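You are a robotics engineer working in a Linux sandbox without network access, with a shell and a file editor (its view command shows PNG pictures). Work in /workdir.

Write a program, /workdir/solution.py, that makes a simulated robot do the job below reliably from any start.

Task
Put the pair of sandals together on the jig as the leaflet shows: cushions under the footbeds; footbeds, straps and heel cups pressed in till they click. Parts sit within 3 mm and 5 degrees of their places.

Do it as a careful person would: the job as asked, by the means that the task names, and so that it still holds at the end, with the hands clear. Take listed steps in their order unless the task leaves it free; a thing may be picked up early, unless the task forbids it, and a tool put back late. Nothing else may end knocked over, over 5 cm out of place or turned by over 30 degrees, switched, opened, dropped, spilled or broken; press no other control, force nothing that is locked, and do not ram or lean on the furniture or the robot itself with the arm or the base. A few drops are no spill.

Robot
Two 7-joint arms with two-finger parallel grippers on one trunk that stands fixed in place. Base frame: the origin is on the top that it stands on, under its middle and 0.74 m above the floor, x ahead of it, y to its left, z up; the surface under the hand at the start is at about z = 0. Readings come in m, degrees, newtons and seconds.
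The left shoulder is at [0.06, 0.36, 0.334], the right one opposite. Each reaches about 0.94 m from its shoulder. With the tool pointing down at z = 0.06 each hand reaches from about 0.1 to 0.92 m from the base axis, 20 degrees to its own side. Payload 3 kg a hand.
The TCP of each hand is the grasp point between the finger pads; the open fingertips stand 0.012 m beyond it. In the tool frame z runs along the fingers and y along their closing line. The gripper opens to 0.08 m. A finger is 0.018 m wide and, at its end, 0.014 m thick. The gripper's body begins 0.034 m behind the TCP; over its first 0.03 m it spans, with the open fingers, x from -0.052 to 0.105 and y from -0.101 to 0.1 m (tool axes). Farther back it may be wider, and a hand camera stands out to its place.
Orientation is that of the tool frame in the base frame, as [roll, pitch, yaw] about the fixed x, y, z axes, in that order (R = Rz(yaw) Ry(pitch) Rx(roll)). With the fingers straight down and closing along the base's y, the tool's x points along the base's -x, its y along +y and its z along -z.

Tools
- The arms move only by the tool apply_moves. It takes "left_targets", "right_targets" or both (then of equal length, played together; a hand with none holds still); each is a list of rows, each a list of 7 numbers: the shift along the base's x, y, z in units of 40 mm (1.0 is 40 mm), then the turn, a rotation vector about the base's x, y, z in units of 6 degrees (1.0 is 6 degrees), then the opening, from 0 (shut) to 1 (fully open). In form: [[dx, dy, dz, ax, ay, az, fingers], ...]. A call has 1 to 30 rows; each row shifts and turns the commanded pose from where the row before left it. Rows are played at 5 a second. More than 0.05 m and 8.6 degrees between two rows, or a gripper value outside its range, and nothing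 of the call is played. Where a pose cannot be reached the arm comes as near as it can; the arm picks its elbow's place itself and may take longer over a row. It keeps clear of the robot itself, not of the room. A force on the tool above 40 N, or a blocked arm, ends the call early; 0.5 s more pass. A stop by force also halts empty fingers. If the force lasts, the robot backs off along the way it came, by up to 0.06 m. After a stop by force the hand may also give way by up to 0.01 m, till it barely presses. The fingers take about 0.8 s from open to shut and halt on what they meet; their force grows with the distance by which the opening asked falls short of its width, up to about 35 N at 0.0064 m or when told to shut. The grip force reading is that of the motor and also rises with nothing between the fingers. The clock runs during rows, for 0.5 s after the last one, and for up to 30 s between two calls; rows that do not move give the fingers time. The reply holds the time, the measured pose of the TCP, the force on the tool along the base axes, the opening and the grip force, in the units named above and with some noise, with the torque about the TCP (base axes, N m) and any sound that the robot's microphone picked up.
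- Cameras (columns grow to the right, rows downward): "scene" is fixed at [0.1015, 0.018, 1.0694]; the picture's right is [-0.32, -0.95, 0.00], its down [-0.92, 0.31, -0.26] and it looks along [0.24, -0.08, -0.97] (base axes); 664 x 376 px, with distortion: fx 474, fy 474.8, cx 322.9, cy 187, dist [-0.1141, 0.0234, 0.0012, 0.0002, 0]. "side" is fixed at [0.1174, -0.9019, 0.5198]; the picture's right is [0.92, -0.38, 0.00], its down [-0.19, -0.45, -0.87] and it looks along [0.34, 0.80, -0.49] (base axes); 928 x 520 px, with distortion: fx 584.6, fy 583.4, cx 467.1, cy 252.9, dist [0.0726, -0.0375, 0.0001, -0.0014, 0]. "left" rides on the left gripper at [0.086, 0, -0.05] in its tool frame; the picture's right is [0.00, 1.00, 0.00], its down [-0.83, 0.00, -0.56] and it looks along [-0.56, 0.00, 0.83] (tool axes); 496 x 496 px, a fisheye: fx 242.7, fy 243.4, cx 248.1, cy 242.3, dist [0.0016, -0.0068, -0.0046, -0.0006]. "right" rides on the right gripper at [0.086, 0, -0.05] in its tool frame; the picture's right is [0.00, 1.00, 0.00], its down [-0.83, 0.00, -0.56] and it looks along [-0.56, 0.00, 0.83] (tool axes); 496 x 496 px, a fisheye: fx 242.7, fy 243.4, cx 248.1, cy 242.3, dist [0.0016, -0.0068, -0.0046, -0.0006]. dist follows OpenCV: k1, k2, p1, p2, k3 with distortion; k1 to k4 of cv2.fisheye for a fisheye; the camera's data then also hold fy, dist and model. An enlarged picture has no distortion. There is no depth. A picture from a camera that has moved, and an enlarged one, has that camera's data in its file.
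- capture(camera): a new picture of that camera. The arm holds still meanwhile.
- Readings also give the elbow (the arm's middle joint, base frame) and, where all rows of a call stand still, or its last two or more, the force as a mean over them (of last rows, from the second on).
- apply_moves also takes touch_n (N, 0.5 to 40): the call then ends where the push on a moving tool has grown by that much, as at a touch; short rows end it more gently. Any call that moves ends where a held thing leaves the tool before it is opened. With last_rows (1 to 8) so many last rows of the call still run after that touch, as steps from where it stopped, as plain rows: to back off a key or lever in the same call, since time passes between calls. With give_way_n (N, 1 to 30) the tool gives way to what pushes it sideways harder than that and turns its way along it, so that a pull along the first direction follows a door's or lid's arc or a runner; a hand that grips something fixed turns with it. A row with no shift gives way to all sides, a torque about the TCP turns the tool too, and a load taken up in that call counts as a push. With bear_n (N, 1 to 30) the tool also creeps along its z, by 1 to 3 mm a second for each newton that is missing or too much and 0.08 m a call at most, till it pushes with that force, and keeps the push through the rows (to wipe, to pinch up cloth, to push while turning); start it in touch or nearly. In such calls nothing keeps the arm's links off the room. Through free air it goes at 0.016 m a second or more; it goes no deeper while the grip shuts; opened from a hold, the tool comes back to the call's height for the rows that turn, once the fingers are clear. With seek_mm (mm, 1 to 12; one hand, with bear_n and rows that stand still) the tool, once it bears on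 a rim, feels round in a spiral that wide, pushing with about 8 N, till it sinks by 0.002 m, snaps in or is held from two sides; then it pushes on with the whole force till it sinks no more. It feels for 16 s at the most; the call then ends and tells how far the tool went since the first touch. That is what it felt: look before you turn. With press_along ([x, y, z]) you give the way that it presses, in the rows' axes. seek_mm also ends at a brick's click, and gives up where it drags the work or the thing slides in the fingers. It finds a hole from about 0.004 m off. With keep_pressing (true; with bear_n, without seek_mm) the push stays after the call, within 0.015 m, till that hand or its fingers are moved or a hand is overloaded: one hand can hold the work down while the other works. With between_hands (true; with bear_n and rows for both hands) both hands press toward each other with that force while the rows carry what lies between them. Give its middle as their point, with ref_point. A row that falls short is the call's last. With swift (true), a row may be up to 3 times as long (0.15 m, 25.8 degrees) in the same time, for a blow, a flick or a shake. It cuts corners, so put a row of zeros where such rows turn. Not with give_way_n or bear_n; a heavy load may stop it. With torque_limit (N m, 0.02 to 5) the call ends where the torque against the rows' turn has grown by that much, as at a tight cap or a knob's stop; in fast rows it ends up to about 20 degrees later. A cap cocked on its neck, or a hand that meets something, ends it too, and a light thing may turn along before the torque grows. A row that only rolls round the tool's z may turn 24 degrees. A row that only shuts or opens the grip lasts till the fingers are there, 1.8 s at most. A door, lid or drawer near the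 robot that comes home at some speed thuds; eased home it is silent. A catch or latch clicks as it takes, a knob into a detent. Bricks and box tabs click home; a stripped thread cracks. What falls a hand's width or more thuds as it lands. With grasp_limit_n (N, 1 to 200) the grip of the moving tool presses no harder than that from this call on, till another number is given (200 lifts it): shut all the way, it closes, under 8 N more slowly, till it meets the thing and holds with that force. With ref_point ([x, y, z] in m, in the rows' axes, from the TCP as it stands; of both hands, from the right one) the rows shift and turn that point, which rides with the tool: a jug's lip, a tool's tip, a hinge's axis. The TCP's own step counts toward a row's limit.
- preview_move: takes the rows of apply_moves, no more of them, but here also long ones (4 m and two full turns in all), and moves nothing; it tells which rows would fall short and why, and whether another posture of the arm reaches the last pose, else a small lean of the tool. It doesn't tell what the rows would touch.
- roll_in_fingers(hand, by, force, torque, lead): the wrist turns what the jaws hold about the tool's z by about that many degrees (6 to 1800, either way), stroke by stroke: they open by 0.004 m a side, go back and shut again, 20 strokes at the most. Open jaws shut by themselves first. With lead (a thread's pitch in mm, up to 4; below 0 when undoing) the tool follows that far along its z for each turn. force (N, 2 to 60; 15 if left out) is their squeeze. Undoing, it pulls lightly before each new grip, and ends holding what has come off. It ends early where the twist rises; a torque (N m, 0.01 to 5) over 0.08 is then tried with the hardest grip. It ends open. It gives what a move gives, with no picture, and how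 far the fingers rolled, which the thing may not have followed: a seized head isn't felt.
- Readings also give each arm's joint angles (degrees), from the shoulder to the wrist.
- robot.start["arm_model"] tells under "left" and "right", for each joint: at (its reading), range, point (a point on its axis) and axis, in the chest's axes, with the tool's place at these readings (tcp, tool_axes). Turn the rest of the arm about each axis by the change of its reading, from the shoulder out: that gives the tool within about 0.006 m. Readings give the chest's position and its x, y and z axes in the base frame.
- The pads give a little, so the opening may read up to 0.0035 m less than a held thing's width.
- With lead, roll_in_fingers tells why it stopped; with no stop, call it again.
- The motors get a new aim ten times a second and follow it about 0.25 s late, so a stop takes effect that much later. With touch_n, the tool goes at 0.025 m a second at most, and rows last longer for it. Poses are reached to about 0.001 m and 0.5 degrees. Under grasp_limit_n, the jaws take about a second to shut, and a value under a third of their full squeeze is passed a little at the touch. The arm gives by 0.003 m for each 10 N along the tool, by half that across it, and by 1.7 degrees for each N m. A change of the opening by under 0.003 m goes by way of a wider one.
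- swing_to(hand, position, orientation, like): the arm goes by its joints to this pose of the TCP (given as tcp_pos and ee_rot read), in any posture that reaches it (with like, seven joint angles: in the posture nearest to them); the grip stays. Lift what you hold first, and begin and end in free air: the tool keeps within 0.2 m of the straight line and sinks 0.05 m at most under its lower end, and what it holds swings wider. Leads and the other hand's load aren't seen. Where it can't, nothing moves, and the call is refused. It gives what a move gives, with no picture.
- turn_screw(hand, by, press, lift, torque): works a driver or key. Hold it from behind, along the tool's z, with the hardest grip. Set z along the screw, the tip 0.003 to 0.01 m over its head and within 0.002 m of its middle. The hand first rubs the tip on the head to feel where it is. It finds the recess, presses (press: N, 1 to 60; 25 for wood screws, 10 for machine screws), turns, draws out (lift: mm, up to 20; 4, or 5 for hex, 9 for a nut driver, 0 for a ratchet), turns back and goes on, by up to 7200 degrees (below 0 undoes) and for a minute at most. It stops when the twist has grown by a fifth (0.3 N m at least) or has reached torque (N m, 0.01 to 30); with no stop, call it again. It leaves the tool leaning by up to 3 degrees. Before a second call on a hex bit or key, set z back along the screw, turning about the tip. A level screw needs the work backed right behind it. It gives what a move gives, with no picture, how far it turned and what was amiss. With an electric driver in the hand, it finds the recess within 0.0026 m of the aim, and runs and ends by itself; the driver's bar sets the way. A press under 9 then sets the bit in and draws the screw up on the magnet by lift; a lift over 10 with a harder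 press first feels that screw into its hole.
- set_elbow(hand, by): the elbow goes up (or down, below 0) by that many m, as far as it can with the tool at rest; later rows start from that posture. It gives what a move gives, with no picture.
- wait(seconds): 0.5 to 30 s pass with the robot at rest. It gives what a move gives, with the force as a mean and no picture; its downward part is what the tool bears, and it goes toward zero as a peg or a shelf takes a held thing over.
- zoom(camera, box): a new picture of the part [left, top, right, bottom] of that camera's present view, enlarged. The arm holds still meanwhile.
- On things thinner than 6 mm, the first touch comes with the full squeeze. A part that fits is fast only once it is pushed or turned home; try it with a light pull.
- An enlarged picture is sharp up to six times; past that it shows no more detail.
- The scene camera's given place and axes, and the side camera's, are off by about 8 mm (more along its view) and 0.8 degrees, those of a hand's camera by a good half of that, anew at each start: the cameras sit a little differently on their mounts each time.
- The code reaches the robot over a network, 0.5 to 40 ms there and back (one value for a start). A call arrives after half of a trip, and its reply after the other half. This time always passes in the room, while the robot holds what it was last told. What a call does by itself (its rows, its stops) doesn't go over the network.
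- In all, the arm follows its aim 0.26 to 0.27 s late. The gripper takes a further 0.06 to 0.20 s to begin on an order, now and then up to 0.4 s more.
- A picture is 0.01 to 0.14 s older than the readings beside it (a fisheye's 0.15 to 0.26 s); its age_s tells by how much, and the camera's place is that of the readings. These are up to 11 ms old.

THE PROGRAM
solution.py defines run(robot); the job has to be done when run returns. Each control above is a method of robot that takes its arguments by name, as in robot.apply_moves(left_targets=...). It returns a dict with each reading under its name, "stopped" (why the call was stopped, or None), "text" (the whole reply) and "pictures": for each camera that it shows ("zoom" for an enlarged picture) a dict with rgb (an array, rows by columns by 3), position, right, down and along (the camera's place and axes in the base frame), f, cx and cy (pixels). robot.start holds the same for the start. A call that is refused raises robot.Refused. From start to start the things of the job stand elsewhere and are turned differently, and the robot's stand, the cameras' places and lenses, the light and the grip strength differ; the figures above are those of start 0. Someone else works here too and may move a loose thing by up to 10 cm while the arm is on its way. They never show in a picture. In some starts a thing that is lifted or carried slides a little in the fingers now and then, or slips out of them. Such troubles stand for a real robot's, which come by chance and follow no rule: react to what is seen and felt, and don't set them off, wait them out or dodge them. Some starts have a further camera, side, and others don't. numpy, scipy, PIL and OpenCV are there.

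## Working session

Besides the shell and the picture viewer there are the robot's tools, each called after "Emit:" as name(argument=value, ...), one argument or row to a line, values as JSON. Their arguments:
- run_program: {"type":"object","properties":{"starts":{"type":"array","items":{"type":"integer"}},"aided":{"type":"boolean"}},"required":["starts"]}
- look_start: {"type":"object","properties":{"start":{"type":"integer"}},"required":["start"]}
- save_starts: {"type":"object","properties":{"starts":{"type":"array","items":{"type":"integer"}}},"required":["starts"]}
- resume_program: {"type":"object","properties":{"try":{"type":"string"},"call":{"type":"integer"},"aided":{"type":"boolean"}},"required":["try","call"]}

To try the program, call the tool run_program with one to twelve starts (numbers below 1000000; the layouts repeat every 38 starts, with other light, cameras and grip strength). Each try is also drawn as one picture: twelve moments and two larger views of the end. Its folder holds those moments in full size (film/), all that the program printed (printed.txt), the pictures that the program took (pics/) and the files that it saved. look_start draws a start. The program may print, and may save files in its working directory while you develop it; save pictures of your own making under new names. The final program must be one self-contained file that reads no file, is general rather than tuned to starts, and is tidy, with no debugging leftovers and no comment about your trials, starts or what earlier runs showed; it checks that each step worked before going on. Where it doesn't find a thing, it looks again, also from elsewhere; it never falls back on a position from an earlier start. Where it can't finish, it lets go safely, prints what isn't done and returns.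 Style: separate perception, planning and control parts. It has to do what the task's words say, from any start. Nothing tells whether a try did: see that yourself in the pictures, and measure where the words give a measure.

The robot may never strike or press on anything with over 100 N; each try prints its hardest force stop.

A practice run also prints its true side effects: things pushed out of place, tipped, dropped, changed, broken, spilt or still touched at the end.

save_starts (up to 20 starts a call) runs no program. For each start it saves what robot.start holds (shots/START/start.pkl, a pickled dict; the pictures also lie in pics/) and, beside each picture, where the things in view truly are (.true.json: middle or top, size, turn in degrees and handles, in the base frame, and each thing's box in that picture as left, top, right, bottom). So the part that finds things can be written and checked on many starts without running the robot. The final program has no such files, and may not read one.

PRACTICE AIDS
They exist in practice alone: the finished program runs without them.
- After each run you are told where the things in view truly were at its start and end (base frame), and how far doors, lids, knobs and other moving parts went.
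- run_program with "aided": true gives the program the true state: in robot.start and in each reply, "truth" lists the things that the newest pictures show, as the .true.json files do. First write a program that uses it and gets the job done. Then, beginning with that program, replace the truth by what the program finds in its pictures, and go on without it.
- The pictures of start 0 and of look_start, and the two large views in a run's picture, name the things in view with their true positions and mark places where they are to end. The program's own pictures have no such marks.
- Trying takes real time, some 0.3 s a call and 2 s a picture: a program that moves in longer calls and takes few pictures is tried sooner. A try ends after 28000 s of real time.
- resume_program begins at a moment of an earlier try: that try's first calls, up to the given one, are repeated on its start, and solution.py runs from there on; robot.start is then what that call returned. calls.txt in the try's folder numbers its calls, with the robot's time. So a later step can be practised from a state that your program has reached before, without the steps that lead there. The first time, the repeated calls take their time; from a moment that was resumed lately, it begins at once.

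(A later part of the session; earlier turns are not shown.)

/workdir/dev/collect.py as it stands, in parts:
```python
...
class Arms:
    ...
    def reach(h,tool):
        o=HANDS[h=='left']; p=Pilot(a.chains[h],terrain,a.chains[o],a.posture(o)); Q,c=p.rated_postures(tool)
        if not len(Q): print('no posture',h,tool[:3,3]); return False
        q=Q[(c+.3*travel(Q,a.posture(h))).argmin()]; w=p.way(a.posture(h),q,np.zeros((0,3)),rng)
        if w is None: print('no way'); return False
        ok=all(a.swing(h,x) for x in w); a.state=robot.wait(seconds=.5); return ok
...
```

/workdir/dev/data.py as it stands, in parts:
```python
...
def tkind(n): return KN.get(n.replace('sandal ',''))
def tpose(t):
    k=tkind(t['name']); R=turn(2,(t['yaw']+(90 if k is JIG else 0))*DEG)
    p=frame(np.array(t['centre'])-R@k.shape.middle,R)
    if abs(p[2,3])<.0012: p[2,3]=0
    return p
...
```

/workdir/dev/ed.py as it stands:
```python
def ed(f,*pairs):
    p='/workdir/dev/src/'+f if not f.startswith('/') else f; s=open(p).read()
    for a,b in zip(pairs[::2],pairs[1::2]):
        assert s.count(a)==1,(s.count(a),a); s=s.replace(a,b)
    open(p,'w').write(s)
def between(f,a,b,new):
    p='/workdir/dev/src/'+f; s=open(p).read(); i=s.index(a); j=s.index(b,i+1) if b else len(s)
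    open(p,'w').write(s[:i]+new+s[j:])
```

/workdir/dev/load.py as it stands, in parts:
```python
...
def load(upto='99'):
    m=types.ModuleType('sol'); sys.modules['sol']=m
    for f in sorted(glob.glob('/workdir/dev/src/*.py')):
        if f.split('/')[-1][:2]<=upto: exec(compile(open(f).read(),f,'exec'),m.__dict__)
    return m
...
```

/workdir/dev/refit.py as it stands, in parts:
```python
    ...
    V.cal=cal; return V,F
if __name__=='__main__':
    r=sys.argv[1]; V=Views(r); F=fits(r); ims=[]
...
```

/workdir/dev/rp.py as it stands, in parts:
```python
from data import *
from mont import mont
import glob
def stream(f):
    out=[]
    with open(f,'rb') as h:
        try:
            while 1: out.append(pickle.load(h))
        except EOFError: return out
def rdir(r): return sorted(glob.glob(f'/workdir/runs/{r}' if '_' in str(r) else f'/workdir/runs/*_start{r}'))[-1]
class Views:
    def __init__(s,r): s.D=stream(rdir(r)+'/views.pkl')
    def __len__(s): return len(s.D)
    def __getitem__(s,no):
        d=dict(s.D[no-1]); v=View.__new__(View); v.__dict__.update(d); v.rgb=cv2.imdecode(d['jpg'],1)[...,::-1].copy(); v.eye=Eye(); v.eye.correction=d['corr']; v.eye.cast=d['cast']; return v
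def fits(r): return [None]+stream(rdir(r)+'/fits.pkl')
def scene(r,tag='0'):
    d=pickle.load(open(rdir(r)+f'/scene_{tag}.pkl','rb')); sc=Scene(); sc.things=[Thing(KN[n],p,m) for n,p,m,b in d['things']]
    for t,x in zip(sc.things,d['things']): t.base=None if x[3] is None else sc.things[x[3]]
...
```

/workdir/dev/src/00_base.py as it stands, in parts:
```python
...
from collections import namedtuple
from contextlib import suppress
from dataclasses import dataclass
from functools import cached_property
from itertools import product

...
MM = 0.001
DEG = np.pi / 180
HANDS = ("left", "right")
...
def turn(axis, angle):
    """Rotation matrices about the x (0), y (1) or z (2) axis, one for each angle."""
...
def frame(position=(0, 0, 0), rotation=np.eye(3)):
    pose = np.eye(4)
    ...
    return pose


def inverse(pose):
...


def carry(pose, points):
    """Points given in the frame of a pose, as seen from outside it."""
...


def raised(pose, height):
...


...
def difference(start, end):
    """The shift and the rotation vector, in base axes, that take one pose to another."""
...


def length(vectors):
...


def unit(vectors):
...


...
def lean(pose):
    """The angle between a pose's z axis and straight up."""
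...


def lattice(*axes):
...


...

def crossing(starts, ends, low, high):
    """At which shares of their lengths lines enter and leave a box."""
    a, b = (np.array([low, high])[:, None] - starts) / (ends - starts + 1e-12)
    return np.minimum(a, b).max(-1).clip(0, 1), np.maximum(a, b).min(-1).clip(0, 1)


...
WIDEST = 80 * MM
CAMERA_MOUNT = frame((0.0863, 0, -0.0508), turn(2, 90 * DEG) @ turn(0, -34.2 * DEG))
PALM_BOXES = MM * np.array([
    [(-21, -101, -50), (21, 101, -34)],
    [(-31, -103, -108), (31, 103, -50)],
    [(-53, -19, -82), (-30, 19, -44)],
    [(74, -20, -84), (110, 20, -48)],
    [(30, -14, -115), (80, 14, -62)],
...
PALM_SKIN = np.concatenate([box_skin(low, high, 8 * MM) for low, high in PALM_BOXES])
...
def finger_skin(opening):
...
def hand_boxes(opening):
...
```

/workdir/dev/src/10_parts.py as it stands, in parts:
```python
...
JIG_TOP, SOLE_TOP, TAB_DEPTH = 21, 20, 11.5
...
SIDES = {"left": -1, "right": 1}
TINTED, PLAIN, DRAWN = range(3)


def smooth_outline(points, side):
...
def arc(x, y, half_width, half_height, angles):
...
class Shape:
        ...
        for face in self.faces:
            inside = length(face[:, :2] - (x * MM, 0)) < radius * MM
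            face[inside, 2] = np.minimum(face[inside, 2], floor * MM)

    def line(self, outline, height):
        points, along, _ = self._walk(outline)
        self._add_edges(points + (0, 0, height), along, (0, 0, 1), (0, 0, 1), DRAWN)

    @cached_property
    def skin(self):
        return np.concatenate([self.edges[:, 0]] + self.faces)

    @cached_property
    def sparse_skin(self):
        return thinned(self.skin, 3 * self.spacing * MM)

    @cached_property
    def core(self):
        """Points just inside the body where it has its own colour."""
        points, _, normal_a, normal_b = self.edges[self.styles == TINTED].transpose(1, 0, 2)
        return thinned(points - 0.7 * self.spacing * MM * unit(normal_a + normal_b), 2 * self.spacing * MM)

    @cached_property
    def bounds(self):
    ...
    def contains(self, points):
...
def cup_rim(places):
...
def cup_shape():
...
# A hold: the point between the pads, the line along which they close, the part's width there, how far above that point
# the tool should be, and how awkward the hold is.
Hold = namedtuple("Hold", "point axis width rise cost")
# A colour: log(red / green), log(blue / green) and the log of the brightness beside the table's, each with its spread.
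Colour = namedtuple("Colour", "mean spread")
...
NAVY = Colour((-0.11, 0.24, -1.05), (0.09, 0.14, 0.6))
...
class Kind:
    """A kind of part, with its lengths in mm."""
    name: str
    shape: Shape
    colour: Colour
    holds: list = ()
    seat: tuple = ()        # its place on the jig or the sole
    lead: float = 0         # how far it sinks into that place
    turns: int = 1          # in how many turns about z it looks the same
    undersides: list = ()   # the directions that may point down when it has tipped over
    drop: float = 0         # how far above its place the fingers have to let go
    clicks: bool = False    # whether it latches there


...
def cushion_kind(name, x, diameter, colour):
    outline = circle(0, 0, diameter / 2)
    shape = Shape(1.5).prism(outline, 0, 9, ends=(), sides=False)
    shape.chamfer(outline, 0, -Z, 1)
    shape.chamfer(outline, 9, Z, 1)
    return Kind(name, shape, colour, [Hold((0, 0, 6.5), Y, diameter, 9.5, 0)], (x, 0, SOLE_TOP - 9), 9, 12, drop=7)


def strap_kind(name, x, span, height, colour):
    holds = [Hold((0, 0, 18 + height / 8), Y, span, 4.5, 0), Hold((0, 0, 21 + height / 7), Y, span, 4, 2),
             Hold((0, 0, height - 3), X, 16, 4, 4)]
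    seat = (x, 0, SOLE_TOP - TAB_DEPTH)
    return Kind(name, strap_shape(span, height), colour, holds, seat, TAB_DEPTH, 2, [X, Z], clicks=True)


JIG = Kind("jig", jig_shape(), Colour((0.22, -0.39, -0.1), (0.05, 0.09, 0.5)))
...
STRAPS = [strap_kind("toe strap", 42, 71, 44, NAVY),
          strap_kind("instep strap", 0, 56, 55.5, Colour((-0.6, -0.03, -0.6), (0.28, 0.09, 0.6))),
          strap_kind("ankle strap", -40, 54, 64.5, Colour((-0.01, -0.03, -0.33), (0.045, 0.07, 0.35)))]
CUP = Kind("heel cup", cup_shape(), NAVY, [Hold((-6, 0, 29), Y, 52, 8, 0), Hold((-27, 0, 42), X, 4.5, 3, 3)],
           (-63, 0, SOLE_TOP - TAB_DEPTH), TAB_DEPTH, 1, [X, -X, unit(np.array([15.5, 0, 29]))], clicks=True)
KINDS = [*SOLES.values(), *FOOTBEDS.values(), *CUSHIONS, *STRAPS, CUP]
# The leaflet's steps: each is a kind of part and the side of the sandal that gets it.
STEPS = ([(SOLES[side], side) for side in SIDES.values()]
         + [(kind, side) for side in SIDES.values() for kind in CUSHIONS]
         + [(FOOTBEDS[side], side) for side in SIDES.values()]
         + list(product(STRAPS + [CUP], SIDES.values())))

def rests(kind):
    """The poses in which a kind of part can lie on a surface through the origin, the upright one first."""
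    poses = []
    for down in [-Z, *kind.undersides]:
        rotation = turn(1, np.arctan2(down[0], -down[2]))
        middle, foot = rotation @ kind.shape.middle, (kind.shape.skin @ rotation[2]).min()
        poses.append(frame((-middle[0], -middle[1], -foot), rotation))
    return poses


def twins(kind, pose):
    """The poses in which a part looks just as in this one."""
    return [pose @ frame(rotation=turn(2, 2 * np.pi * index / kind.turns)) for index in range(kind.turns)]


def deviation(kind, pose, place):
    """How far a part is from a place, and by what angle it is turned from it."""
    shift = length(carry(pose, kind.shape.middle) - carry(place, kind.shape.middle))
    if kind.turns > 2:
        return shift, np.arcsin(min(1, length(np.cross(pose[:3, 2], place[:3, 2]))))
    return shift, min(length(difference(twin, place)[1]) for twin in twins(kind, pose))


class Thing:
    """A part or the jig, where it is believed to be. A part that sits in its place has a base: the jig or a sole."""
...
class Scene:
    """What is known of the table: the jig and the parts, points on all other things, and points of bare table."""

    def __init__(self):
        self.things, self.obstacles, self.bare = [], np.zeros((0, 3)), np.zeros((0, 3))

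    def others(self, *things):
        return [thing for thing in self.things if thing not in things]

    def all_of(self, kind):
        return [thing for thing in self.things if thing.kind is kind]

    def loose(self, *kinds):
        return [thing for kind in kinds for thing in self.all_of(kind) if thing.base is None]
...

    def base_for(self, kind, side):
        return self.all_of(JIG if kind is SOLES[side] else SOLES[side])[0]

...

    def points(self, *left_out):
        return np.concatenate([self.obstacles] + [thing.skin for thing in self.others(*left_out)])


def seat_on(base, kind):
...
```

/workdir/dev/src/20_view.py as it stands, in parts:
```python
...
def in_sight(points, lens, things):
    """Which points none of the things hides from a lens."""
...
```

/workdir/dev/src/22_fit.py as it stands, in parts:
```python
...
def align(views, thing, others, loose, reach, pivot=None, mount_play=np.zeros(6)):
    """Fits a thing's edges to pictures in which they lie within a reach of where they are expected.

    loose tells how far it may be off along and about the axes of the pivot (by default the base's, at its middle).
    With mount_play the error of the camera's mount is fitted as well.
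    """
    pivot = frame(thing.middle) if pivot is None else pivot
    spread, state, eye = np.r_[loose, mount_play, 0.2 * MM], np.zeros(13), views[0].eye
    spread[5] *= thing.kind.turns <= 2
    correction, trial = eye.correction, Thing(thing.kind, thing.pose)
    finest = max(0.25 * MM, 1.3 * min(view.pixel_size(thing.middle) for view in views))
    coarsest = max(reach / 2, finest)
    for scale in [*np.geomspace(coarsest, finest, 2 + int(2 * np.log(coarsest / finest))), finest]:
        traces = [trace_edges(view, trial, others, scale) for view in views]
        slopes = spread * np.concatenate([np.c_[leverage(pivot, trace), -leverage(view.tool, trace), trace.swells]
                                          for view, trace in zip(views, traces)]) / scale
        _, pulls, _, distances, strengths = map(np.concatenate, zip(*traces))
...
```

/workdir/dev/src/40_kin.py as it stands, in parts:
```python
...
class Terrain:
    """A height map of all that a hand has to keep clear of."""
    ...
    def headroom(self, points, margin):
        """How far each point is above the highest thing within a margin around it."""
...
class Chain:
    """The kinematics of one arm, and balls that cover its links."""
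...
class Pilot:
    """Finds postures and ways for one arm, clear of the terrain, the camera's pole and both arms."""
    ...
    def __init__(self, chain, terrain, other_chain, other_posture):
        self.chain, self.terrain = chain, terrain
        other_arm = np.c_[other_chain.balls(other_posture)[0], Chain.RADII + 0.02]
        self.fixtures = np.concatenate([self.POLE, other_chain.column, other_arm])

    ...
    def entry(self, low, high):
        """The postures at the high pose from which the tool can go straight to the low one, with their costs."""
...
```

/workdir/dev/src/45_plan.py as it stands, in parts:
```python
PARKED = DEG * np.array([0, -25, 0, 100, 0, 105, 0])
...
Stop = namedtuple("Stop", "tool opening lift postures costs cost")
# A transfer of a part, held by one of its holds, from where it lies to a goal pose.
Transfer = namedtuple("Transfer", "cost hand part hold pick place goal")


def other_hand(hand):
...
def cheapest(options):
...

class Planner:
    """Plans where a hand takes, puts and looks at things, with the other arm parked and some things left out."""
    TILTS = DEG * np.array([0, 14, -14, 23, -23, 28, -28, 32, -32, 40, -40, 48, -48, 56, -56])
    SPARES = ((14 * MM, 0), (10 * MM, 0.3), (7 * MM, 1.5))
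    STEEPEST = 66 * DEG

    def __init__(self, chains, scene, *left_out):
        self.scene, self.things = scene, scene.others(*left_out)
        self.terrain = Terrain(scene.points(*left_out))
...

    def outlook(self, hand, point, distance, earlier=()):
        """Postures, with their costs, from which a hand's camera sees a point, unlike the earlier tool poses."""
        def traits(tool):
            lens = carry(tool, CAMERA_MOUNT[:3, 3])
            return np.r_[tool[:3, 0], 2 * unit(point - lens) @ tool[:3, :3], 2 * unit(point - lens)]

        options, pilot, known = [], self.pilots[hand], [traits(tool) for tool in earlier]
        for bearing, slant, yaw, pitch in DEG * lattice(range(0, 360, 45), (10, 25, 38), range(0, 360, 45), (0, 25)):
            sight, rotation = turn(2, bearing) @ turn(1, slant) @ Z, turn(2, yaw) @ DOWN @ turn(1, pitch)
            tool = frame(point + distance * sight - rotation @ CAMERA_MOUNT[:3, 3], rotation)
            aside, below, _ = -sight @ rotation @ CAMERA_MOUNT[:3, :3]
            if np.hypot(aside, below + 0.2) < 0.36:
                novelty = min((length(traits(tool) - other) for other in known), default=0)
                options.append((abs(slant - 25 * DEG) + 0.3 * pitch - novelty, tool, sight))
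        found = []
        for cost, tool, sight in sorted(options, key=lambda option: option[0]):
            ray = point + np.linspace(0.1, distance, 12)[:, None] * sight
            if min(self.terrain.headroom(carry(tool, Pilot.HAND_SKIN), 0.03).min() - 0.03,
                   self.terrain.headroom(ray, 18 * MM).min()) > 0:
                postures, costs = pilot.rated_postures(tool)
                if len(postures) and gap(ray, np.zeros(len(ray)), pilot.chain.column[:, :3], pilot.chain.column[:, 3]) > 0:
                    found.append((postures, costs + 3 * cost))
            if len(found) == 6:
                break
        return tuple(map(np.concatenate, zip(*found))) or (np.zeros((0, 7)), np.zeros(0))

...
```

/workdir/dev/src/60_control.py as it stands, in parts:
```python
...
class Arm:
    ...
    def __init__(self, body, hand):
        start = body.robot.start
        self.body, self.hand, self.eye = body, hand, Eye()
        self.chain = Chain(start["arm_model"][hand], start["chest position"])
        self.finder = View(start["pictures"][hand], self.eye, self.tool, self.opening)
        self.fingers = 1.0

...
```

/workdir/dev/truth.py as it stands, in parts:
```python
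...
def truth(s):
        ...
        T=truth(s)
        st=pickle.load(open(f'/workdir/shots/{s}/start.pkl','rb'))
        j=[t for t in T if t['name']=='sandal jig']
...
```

View /workdir/pics/m1.png

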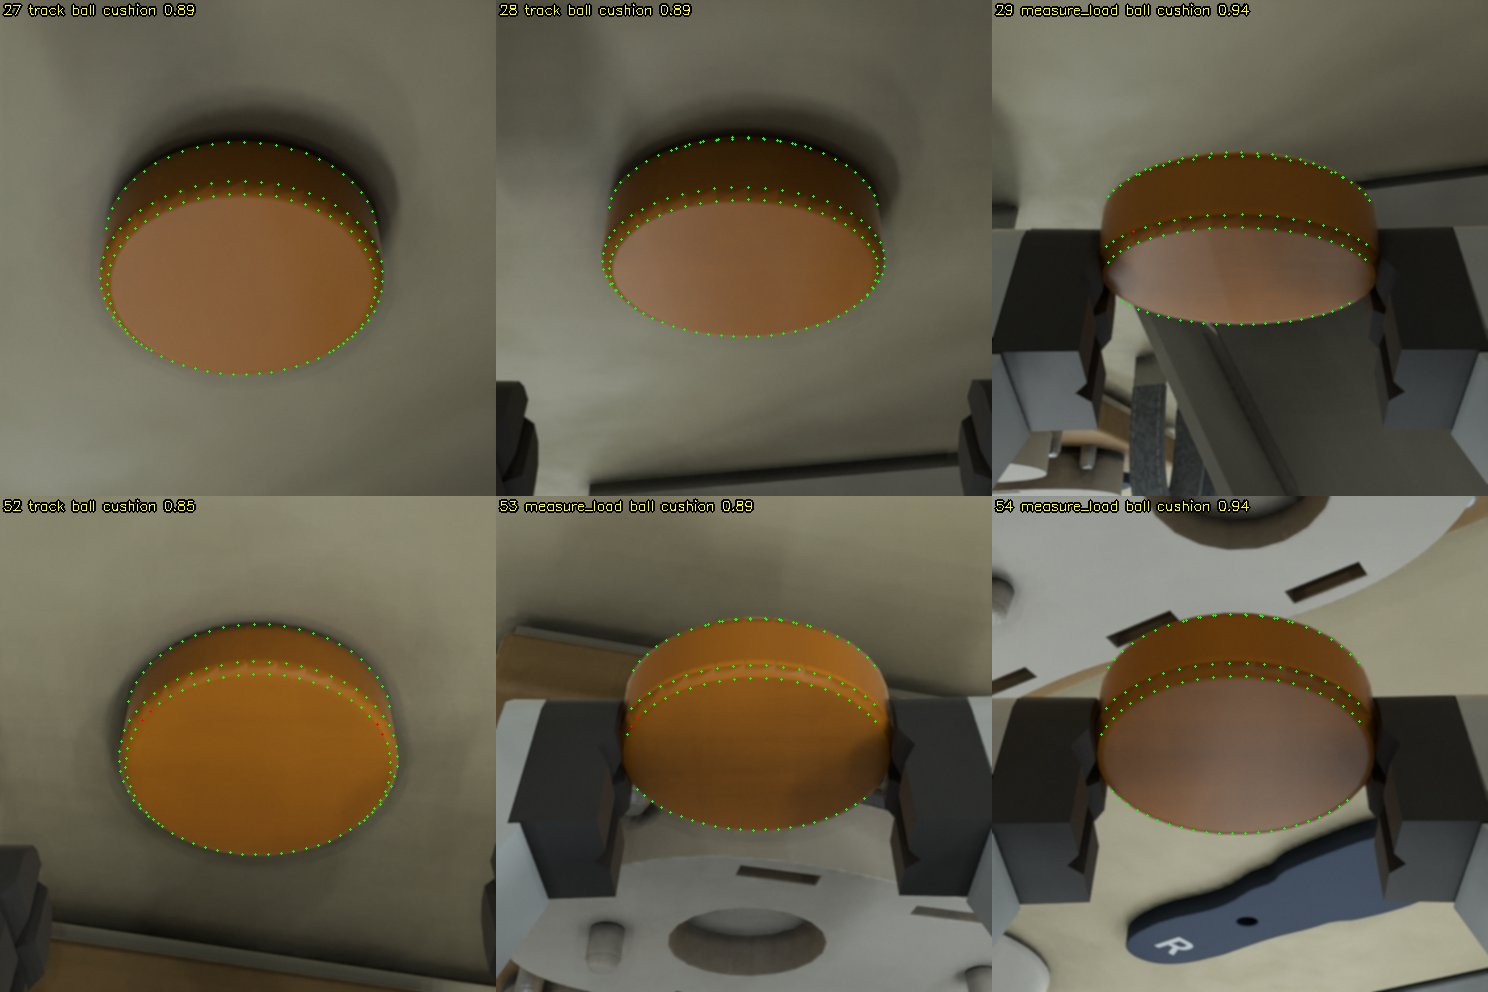

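```bash
cd /workdir/dev; cp -r src src_026; cat > /tmp/p2.py <<'E'
from ed import *
# ---- parts
ed('10_parts.py','''    @cached_property
    def radius(self):''','''    @cached_property
    def centroid(self):
        points = lattice(*[np.arange(low + MM / 2, high, 1.5 * MM) for low, high in self.bounds.T])
        return points[self.contains(points)].mean(0)

    @cached_property
    def radius(self):''',
'''# the tool should be, and how awkward the hold is.
Hold = namedtuple("Hold", "point axis width rise cost")
''','''# the tool should be, and how awkward the hold is. From a cost of FLIMSY on it is good for carrying only.
Hold = namedtuple("Hold", "point axis width rise cost")
FLIMSY = 6
''',
'''    return Kind(name, shape, colour, [Hold((0, 0, 6.5), Y, diameter, 9.5, 0)], (x, 0, SOLE_TOP - 9), 9, 12, drop=7)
''','''    holds = [Hold((0, 0, 6.5), Y, diameter, 9.5, 0), Hold((0, 0, 4.5), Y, diameter, 4, FLIMSY)]
    return Kind(name, shape, colour, holds, (x, 0, SOLE_TOP - 9), 9, ROUND, drop=7)
''',
'''    holds = [Hold((0, 0, 18 + height / 8), Y, span, 4.5, 0), Hold((0, 0, 21 + height / 7), Y, span, 4, 2),
             Hold((0, 0, height - 3), X, 16, 4, 4)]
''','''    half, bow = span / 2, height - 24
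    high = np.arctan(0.4 * bow / half)
    holds = [Hold((0, 0, 18 + height / 8), Y, span, 4.5, 0), Hold((0, 0, 21 + height / 7), Y, span, 4, 2),
             Hold((0, 0, height - 3), X, 16, 4, 4), Hold((0, 0, 24 + bow * np.sin(high)), Y, span * np.cos(high), 11, 4.5)]
    for across, up in arc(0, 0, 1, 1, np.linspace(0, np.pi, 7)):
        point = (0, (half - 1.5) * across, 24 + (bow - 1.5) * up)
        holds += [Hold(point, X, 16, 2, FLIMSY), Hold(point, unit(across / half * Y + up / bow * Z), 4, 4, FLIMSY + 1)]
''','TAB_DEPTH, 2, [X, Z], clicks=True)','''TAB_DEPTH, 2, [X, -X], clicks=True)


def cup_kind():
    holds = [Hold((-6, 0, 29), Y, 52, 8, 0), Hold((-27, 0, 42), X, 4.5, 3, 3), Hold((-6, 0, 21), Y, 52, 5, FLIMSY)]
    for ahead, across in arc(0, 0, 1, 1, np.linspace(90, 270, 7) * DEG):
        place, axis = np.array([[21.5 * ahead - 6, 24.5 * across]]), ahead * X + across * Y
        holds += [Hold((*place[0], z), axis, 4, 4, FLIMSY + 1) for z in (20, cup_rim(place)[0] - 8)]
    return Kind("heel cup", cup_shape(), NAVY, holds, (-63, 0, SOLE_TOP - TAB_DEPTH), TAB_DEPTH, 1, [X, -X], clicks=True)''',
'''CUP = Kind("heel cup", cup_shape(), NAVY, [Hold((-6, 0, 29), Y, 52, 8, 0), Hold((-27, 0, 42), X, 4.5, 3, 3)],
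           (-63, 0, SOLE_TOP - TAB_DEPTH), TAB_DEPTH, 1, [X, -X, unit(np.array([15.5, 0, 29]))], clicks=True)
''','CUP = cup_kind()\n',
'TINTED, PLAIN, DRAWN = range(3)\n','TINTED, PLAIN, DRAWN = range(3)\nROUND = 12\n',
'# in how many turns about z it looks the same','# in how many turns about z it looks the same, or ROUND',
'if kind.turns > 2:','if kind.turns == ROUND:')
between('10_parts.py','def rests(kind)','def twins','''def resting(kind, rotation):
    """The pose in which a part, turned so, touches the table with its middle over the origin."""
    middle, foot = rotation @ kind.shape.middle, (kind.shape.skin @ rotation[2]).min()
    return frame((-middle[0], -middle[1], -foot), rotation)


def rests(kind):
    """The usual poses of a kind of part on the table, the upright one first."""
    return [resting(kind, turn(1, np.arctan2(down[0], -down[2]))) for down in [-Z, *kind.undersides]]


def attitudes(kind, height):
    """Poses of a kind of part, with its middle at a height, tipped in all ways that look different."""
    rotations = [turn(1, tilt) @ turn(2, bearing)
                 for tilt in np.arange(0, 91 if kind.turns == ROUND else 181, 18) * DEG
                 for bearing in np.linspace(0, 2 * np.pi / kind.turns, int(19.9 * abs(np.sin(tilt)) / kind.turns) + 1, False)]
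    return [frame(height * Z - rotation @ kind.shape.middle, rotation) for rotation in rotations]


''')
ed('22_fit.py','thing.kind.turns <= 2','thing.kind.turns != ROUND')
ed('10_parts.py','''    """What is known of the table: the jig and the parts, points on all other things, and points of bare table."""

    def __init__(self):
        self.things, self.obstacles, self.bare = [], np.zeros((0, 3)), np.zeros((0, 3))
''','''    """What is known of the table."""

    def __init__(self):
        self.things = []                    # the jig and the parts
        self.lost = []                      # parts that have to be looked for, where they were last
        self.obstacles = np.zeros((0, 3))   # points on all else
        self.bare = np.zeros((0, 3))        # points of the table on which nothing else stands
''','''    def base_for(self''','''    def lose(self, part):
        self.things = self.others(part)
        self.lost.append(part)

    def base_for(self''','''    def points(self, *left_out):
        return np.concatenate([self.obstacles] + [thing.skin for thing in self.others(*left_out)])
''','''    def skins(self, *left_out):
        return np.concatenate([np.zeros((0, 3))] + [thing.skin for thing in self.others(*left_out)])

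    def points(self, *left_out):
        return np.concatenate([self.obstacles, self.skins(*left_out)])
''')
# ---- planner
between('45_plan.py','class Planner','    def outlook','''def landings(kind, in_hand):
    """Ways to let go of a held part on the table, so that it lies in one of its rests or tips into it from a lean."""
    for index, rest in enumerate(rests(kind)):
        axis = unit(np.cross(Z, rest[:3, :3] @ in_hand[2, :3]))
        rotations = Rotation.from_rotvec(np.outer(np.arange(100) * DEG, axis)).as_matrix() @ rest[:3, :3]
        heights = ((kind.shape.centroid - kind.shape.edges[:, 0]) @ rotations[:, 2].T).max(0)
        crest = np.argmax(np.append(heights, 0) < np.maximum.accumulate(np.append(heights, 0)) - 0.05 * MM)
        for degrees in range(int(0.55 * crest) + 1):
            pose = resting(kind, rotations[degrees])
            tool = pose @ inverse(in_hand)
            if carry(tool, PALM_SKIN)[:, 2].min() > 4 * MM and carry(tool, finger_skin(WIDEST / 2))[:, 2].min() > MM:
                if lean(tool) > np.pi - Planner.STEEPEST:
                    yield Landing(20 * bool(index) + 6 * degrees / crest + 2 * (1 + tool[2, 2]), pose, rest)
                    break


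class Planner:
    """Plans where a hand takes, puts and looks at things, with the other arm parked and some things left out."""
    TILTS = DEG * np.array([0, 14, -14, 23, -23, 28, -28, 32, -32, 40, -40, 48, -48, 53, -53, 58, -58])
    SPARES = ((14 * MM, 0), (10 * MM, 0.3), (7 * MM, 1.5))
    STEEPEST = 66 * DEG

    def __init__(self, chains, scene, *left_out):
        self.chains, self.scene, self.things = chains, scene, scene.others(*left_out)
        self.terrain = Terrain(scene.points(*left_out))
        self.pilots = {hand: Pilot(chains[hand], self.terrain, chains[other_hand(hand)], PARKED) for hand in HANDS}
        self._entries = {}

    def room(self, tool, part, hold, leeway=0):
        """The opening with which the hand fits around a part, and a cost for how tight it is; None if it doesn't fit."""
        palm, width = carry(tool, PALM_SKIN), hold.width * MM
        if lean(tool) < np.pi - self.STEEPEST or self.terrain.headroom(palm, 4 * MM).min() < 2.5 * MM - leeway:
            return None
        for spare, cost in self.SPARES:
            opening = min(width + spare, WIDEST)
            fingers = carry(tool, np.concatenate([finger_skin(opening), finger_skin(width + 5 * MM)]))
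            if self.terrain.headroom(fingers, 2 * MM).min() > MM - leeway and not overhangs(part, tool, opening, leeway):
                tight = [self.terrain.headroom(palm, margin * MM).min() < 4 * MM for margin in (8, 12, 18)]
                return opening, cost + 0.5 * sum(tight)
        return None

    def stop(self, hand, tool, part, hold, leeway=0):
        """How a hand gets to a pose at which it holds a part; None where it can't."""
        room = self.room(tool, part, hold, leeway)
        if room is None:
            return None
        skin, hand_skin = part.sparse_skin, carry(tool, Pilot.HAND_SKIN)
        depth = max(skin[:, 2].max() - hand_skin[:, 2].min(), -self.terrain.headroom(np.r_[skin, hand_skin], 18 * MM).min())
        lift = np.clip(depth + 26 * MM, 0.05, 0.14)
        key = (hand, *np.round(tool[:3, 3] / 0.004), *np.round(tool[:3, :2].ravel(), 1))
        if key not in self._entries:
            self._entries[key] = self.pilots[hand].entry(tool, raised(tool, lift))
        postures, costs = self._entries[key]
        if not len(postures):
            return None
        hidden = 1 - in_sight(skin + 15 * MM * Z, carry(tool, CAMERA_MOUNT[:3, 3]) + 15 * MM * Z, self.things).mean()
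        return Stop(tool, room[0], lift, postures, costs, room[1] + costs.min() + 2 * hidden)

    def grasps(self, part, holds):
        """Ways to take a part, the easiest first: a cost, the hold and the tool poses that fit, from the deepest on."""
        count = max(2, part.kind.turns)
        options = [(hold.cost + 4.5 * abs(tilt), hold, tilt) for hold in holds for tilt in self.TILTS]
        for cost, hold, tilt in sorted(options, key=lambda option: option[0]):
            point = carry(part.pose, np.multiply(hold.point, MM))
            rises = MM * np.arange(hold.rise, min(11.6 / np.cos(tilt), 9 / abs(np.sin(tilt) + 1e-9)), 0.7)
            axes = turn(2, 2 * np.pi * np.arange(count) / count) @ hold.axis if count == ROUND else [hold.axis, -hold.axis]
            for axis in axes @ part.pose[:3, :3].T:
                if abs(axis[2]) < 0.7:
                    down = unit(axis * axis[2] - Z)
                    rotation = np.transpose([np.cross(axis, down), axis, down]) @ turn(1, tilt)
                    tools = [frame(point - rise * down, rotation) for rise in rises]
                    yield cost + 2 * abs(axis[2]), hold, filter(partial(self.room, part=part, hold=hold), tools)

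    def to_seat(self, part, seat, failed):
        """The easiest transfer of a part to its seat, unlike those that failed; None if there is none."""
        best, kind = None, part.kind
        goals = [Thing(kind, pose) for pose in twins(kind, raised(seat, kind.drop * MM))]
        moves = [goal.pose @ inverse(part.pose) for goal in goals]
        for cost, hold, tools in self.grasps(part, [hold for hold in kind.holds if hold.cost < FLIMSY]):
            if best and cost + 1.5 > best.cost:
                continue
            tool = next((tool for tool in tools if any(self.room(move @ tool, goal, hold) for move, goal in zip(moves, goals))), None)
            for hand in HANDS if tool is not None else ():
                pick = self.stop(hand, tool, part, hold)
                if pick is None or (best and cost + pick.cost + 0.7 > best.cost):
                    continue
                for move, goal in zip(moves, goals):
                    if place := self.stop(hand, move @ tool, goal, hold):
                        transfer = Transfer(cost + pick.cost + place.cost + 3 * (1 + place.tool[2, 2]), hand, part, hold, pick, goal.pose)
                        best = cheapest([best, transfer._replace(cost=transfer.cost + repetition(transfer, failed))])
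        return best

    def relay(self, part, failed):
        """The easiest transfer of a part to a free place, upright if that can be; None if there is none."""
        options = []
        for cost, hold, tools in self.grasps(part, part.kind.holds):
            for tool in islice(tools, 1):
                if landing := cheapest(landings(part.kind, inverse(tool) @ part.pose)):
                    options.append((cost + landing.cost, hold, tool))
        best = None
        for (cost, hold, tool), hand in product(sorted(options, key=lambda option: option[0]), HANDS):
            if best and cost + 1.5 > best.cost:
                break
            pick = self.stop(hand, tool, part, hold)
            if pick and (berth := self.berth(hand, part.kind, hold, inverse(tool) @ part.pose)):
                transfer = Transfer(cost + pick.cost + berth.cost, hand, part, hold, pick, berth.pose)
                best = cheapest([best, transfer._replace(cost=transfer.cost + repetition(transfer, failed))])
        return best

    @cached_property
    def bare(self):
        return cKDTree(self.scene.bare)

    @cached_property
    def free_spots(self):
        """Some spots of bare table, those first that are well clear of all else, near the jig and in easy reach."""
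        jig = self.scene.all_of(JIG)[0].middle
        spots = lattice(np.arange(0.16, 0.62, 0.02), jig[1] + np.arange(-0.5, 0.5, 0.02), [0])
        spots = spots[(self.bare.query(spots)[0] < 5 * MM) & (self.terrain.headroom(spots, 0.03) == 0)]
        strain = np.min([np.abs(length((spots - chain.shoulder)[:, :2]) - 0.48) + 0.3 * length(jig - chain.shoulder)
                         for chain in self.chains.values()], axis=0)
        crowd = sum(np.sqrt(-self.terrain.headroom(spots, margin).clip(-0.3)) for margin in (0.06, 0.09, 0.12, 0.18))
        return spread_out(spots[np.argsort(strain + 0.3 * length(spots - jig) + 0.5 * crowd)], 0.05, 20)

    def berth(self, hand, kind, hold, in_hand):
        """A free place at which a hand can let go of a part that it holds; None if there is none."""
        for landing, spot in product(sorted(landings(kind, in_hand), key=lambda option: option.cost), self.free_spots):
            options = []
            for place in [frame(spot, rotation) for rotation in turn(2, np.arange(12) * 30 * DEG)]:
                pose, rest = place @ landing.pose, place @ landing.rest
                shadow = Thing(kind, rest).sparse_skin * (1, 1, 0)
                bare = self.bare.query(shadow + 15 * MM * unit(shadow - spot))[0] < 8 * MM
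                if bare.mean() > 0.95 and self.terrain.headroom(shadow, 18 * MM).min() == 0:
                    if stop := self.stop(hand, pose @ inverse(in_hand), Thing(kind, pose), hold):
                        options.append(Berth(stop.cost, stop, pose, rest))
            if options:
                return cheapest(options)
        return None

    def clearance(self, part, failed):
        """A relay of a loose neighbour that keeps the hands from a part; None if that wouldn't help."""
        def distance(other):
            return cKDTree(other.sparse_skin).query(part.middle)[0]

        neighbours = sorted((other for other in self.scene.loose(*KINDS) if other is not part), key=distance)[:4]
        for count in range(1, len(neighbours) + 1):
            if Planner(self.chains, self.scene, part, *neighbours[:count]).relay(part, ()):
                relays = (Planner(self.chains, self.scene, other).relay(other, failed) for other in neighbours[count - 1::-1])
                return next(filter(None, relays), None)
        return None

''')
ed('45_plan.py','''Transfer = namedtuple("Transfer", "cost hand part hold pick place goal")
''','''Transfer = namedtuple("Transfer", "cost hand part hold pick goal")
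# A pose in which a part is let go over the origin, and the one in which it then comes to rest.
Landing = namedtuple("Landing", "cost pose rest")
# The same at a place of the table, with the hand's stop there.
Berth = namedtuple("Berth", "cost stop pose rest")
''','''def landings(''','''def repetition(transfer, failed):
    """A cost for taking or putting a part as in transfers that failed."""
    def alike(a, b):
        return length(difference(a, b)[1]) < 0.2

    return sum(3 * (old.hand == transfer.hand and alike(old.pick.tool, transfer.pick.tool)) + 2 * alike(old.goal, transfer.goal)
               for old in failed if old.part is transfer.part)


def overhangs(part, tool, opening, leeway):
    """Whether a hand that rises from a pose would catch on a part."""
    skin = carry(inverse(tool), part.skin[::2])
    boxes = hand_boxes(opening + leeway)
    boxes[:len(PALM_BOXES), 1, 2] += 2.5 * MM - leeway
    return any(np.less(*crossing(skin, skin - 0.2 * tool[2, :3], *box)).any() for box in boxes[::-1])


def landings(''')
ed('00_base.py','from functools import cached_property','from functools import cached_property, partial','from itertools import product','from itertools import islice, product','from contextlib import suppress','from contextlib import contextmanager, suppress',
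'def crossing(','''def spread_out(points, spacing, count):
    """The first few points that keep a spacing from those before them."""
    chosen = []
    while len(points) and len(chosen) < count:
        chosen.append(points[0])
        points = points[length(points - points[0]) > spacing]
    return chosen


def crossing(''')
ed('40_kin.py','Chain.RADII + 0.02]','Chain.RADII + 0.05]')
E
PYTHONPATH=. python /tmp/p2.py; cat > t_plan.py <<'E'
from rp import *
import time,sys
def scene_for(s):
    st=pickle.load(open(f'/workdir/shots/{s}/start.pkl','rb'))
    chains={h:Chain(st['arm_model'][h],st['chest position']) for h in HANDS}
    sc=Scene(); 
    for t in truth(s):
        k=tkind(t['name']); p=tpose(t)
        if t['tilt']>5: p=frame((*t['centre'][:2],0),turn(2,t['yaw']*DEG))@rests(k)[1]
        sc.things.append(Thing(k,p))
    j=sc.all_of(JIG)[0].middle
    an=[t.middle[0] for t in sc.all_of(STRAPS[2])]
    x0=max(.535,max(an)+.04) if s!=25 else .5
    P=lattice(np.arange(x0,x0+.15,.003),j[1]+np.arange(-.21,.21,.003)); W=lattice([.76],np.arange(-1,.7,.003),[1.])
    sc.obstacles=np.r_[np.c_[P,(P[:,0]-x0)*1.73],W,lattice(np.arange(-.05,.08,.003),np.arange(-.04,.04,.003),[.1])]
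    sc.bare=lattice(np.arange(.1,.66,.005),j[1]+np.arange(-.42,.42,.005),[0])
    return chains,sc
def desc(t):
    i=[h is t.hold for h in t.part.kind.holds].index(True)
    return f"{t.hand[0]}{i or ''}{'/%d'%round(180-lean(t.pick.tool)/DEG) if t.pick.tool[2,2]>-.999 else ''}:{t.cost:.0f}"
def fetch(chains,sc,part,seat):
    o=[]
    for _ in range(6):
        P=Planner(chains,sc,part); t=P.to_seat(part,seat,())
        if t: return ''.join(o)+desc(t)
        t=P.relay(part,()) or P.clearance(part,())
        if not t: break
        b=Planner(chains,sc,t.part).berth(t.hand,t.part.kind,t.hold,inverse(t.pick.tool)@t.part.pose)
        o.append(f"[{'' if t.part is part else t.part.kind.name+' '}{desc(t)}>{b.rest[0,3]:.2f},{b.rest[1,3]:.2f} L{lean(b.pose)/DEG:.0f}/{lean(b.rest)/DEG:.0f} T{180-lean(b.stop.tool)/DEG:.0f}]"); t.part.pose=b.rest
    return ''.join(o)+f'NONE[{part.kind.name} {part.middle[:2]}]'
if __name__=='__main__':
  for s in sys.argv[1:]:
    chains,sc=scene(s) if '_' in s else scene_for(int(s)); t0=time.time(); o=[]
    for kind,side in STEPS:
        base=sc.base_for(kind,side); seat=seat_on(base,kind); parts=sc.loose(kind)
        if not parts: o.append('.'); continue
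        part=max(parts,key=lambda p:p.middle[1]); o.append(fetch(chains,sc,part,seat))
        part.pose=seat; part.base=base
    print(s,' '.join(o),round(time.time()-t0),flush=True)
E
timeout 280 python t_plan.py 026_start0 27 6 8 9 & timeout 280 python t_plan.py 37 18 19 29 30; wait
```

```text
026_start0 l:1 l:1 l:1 l/14:3 l/14:3 r/14:3 r:1 l/28:4 r/14:3 r:1 l:2 r:1 l3:6 l:3 l:1 l:1 4
37 l:1 r/23:3 l/14:3 r:1 r/28:6 r/14:3 l:1 r/14:3 l:2 r:1 l:1 r/14:4 l3:6 l/14:5 [l/23:6>0.35,0.02 L0/0 T23]l:2 . 7
27 r:1 l:1 r:2 l:1 l:1 l/14:2 r:2 l:1 l:1 l:1 l:2 r3/48:12 l:1 l:2 r:1 . 3
6 l:1 l/14:3 l/23:3 l:1 l/14:3 r:1 r:1 r/23:4 l2:5 r:3 [r6/28:12>0.22,0.17 L0/0 T28]r:1 r/14:4 l:1 l/14:5 l:1 . 8
18 l:1 r/28:5 l/14:3 l:2 r/40:6 r/14:3 l1/14:6 r/32:4 [heel cup r:1>0.22,0.19 L0/0 T0]r1/58:12 r/14:3 l:1 r/28:6 l:1 l/14:5 l:6 . 15
19 l:2 r/14:3 l/14:3 l:1 r/23:5 r/14:3 l:2 r/14:3 r2/14:13 r:1 l/14:3 NONE[instep strap [ 0.645 -0.655]] l/14:4 r/14:7 l1/14:9 . 9
29 r:1 l:1 r:1 l:1 r/32:4 l:3 r:1 l:2 l:2 r:1 NONE[instep strap [0.637 0.208]] r/14:4 l:2 l:2 l:1 . 8
30 r:1 l:1 NONE[heel cushion [0.115 0.015]] l:1 l/40:7 l/23:4 r:2 l:1 l:1 r:1 l:2 l:1 l:1 l:2 r:1 . 8
8 r:1 l:1 [toe strap l/14:4>0.18,-0.21 L0/0 T14]l/28:4 r:1 [toe strap l/14:3>0.18,-0.21 L0/0 T14][toe strap l/14:3>0.18,-0.21 L0/0 T14][toe strap l/14:3>0.18,-0.21 L0/0 T14][toe strap l/14:3>0.18,-0.21 L0/0 T14][toe strap l/14:3>0.18,-0.21 L0/0 T14][toe strap l/14:3>0.18,-0.21 L0/0 T14]NONE[heel cushion [ 0.157 -0.288]] l/14:3 r:1 l:1 l/14:3 r:1 l:2 l:1 l:1 l:2 l:1 . 65
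9 l:1 r/23:4 l:1 l:1 r/48:6 r:2 l1:3 r/14:3 l:1 r/14:3 l:1 NONE[instep strap [ 0.597 -0.523]] l:2 l:5 l:2 . 9
```

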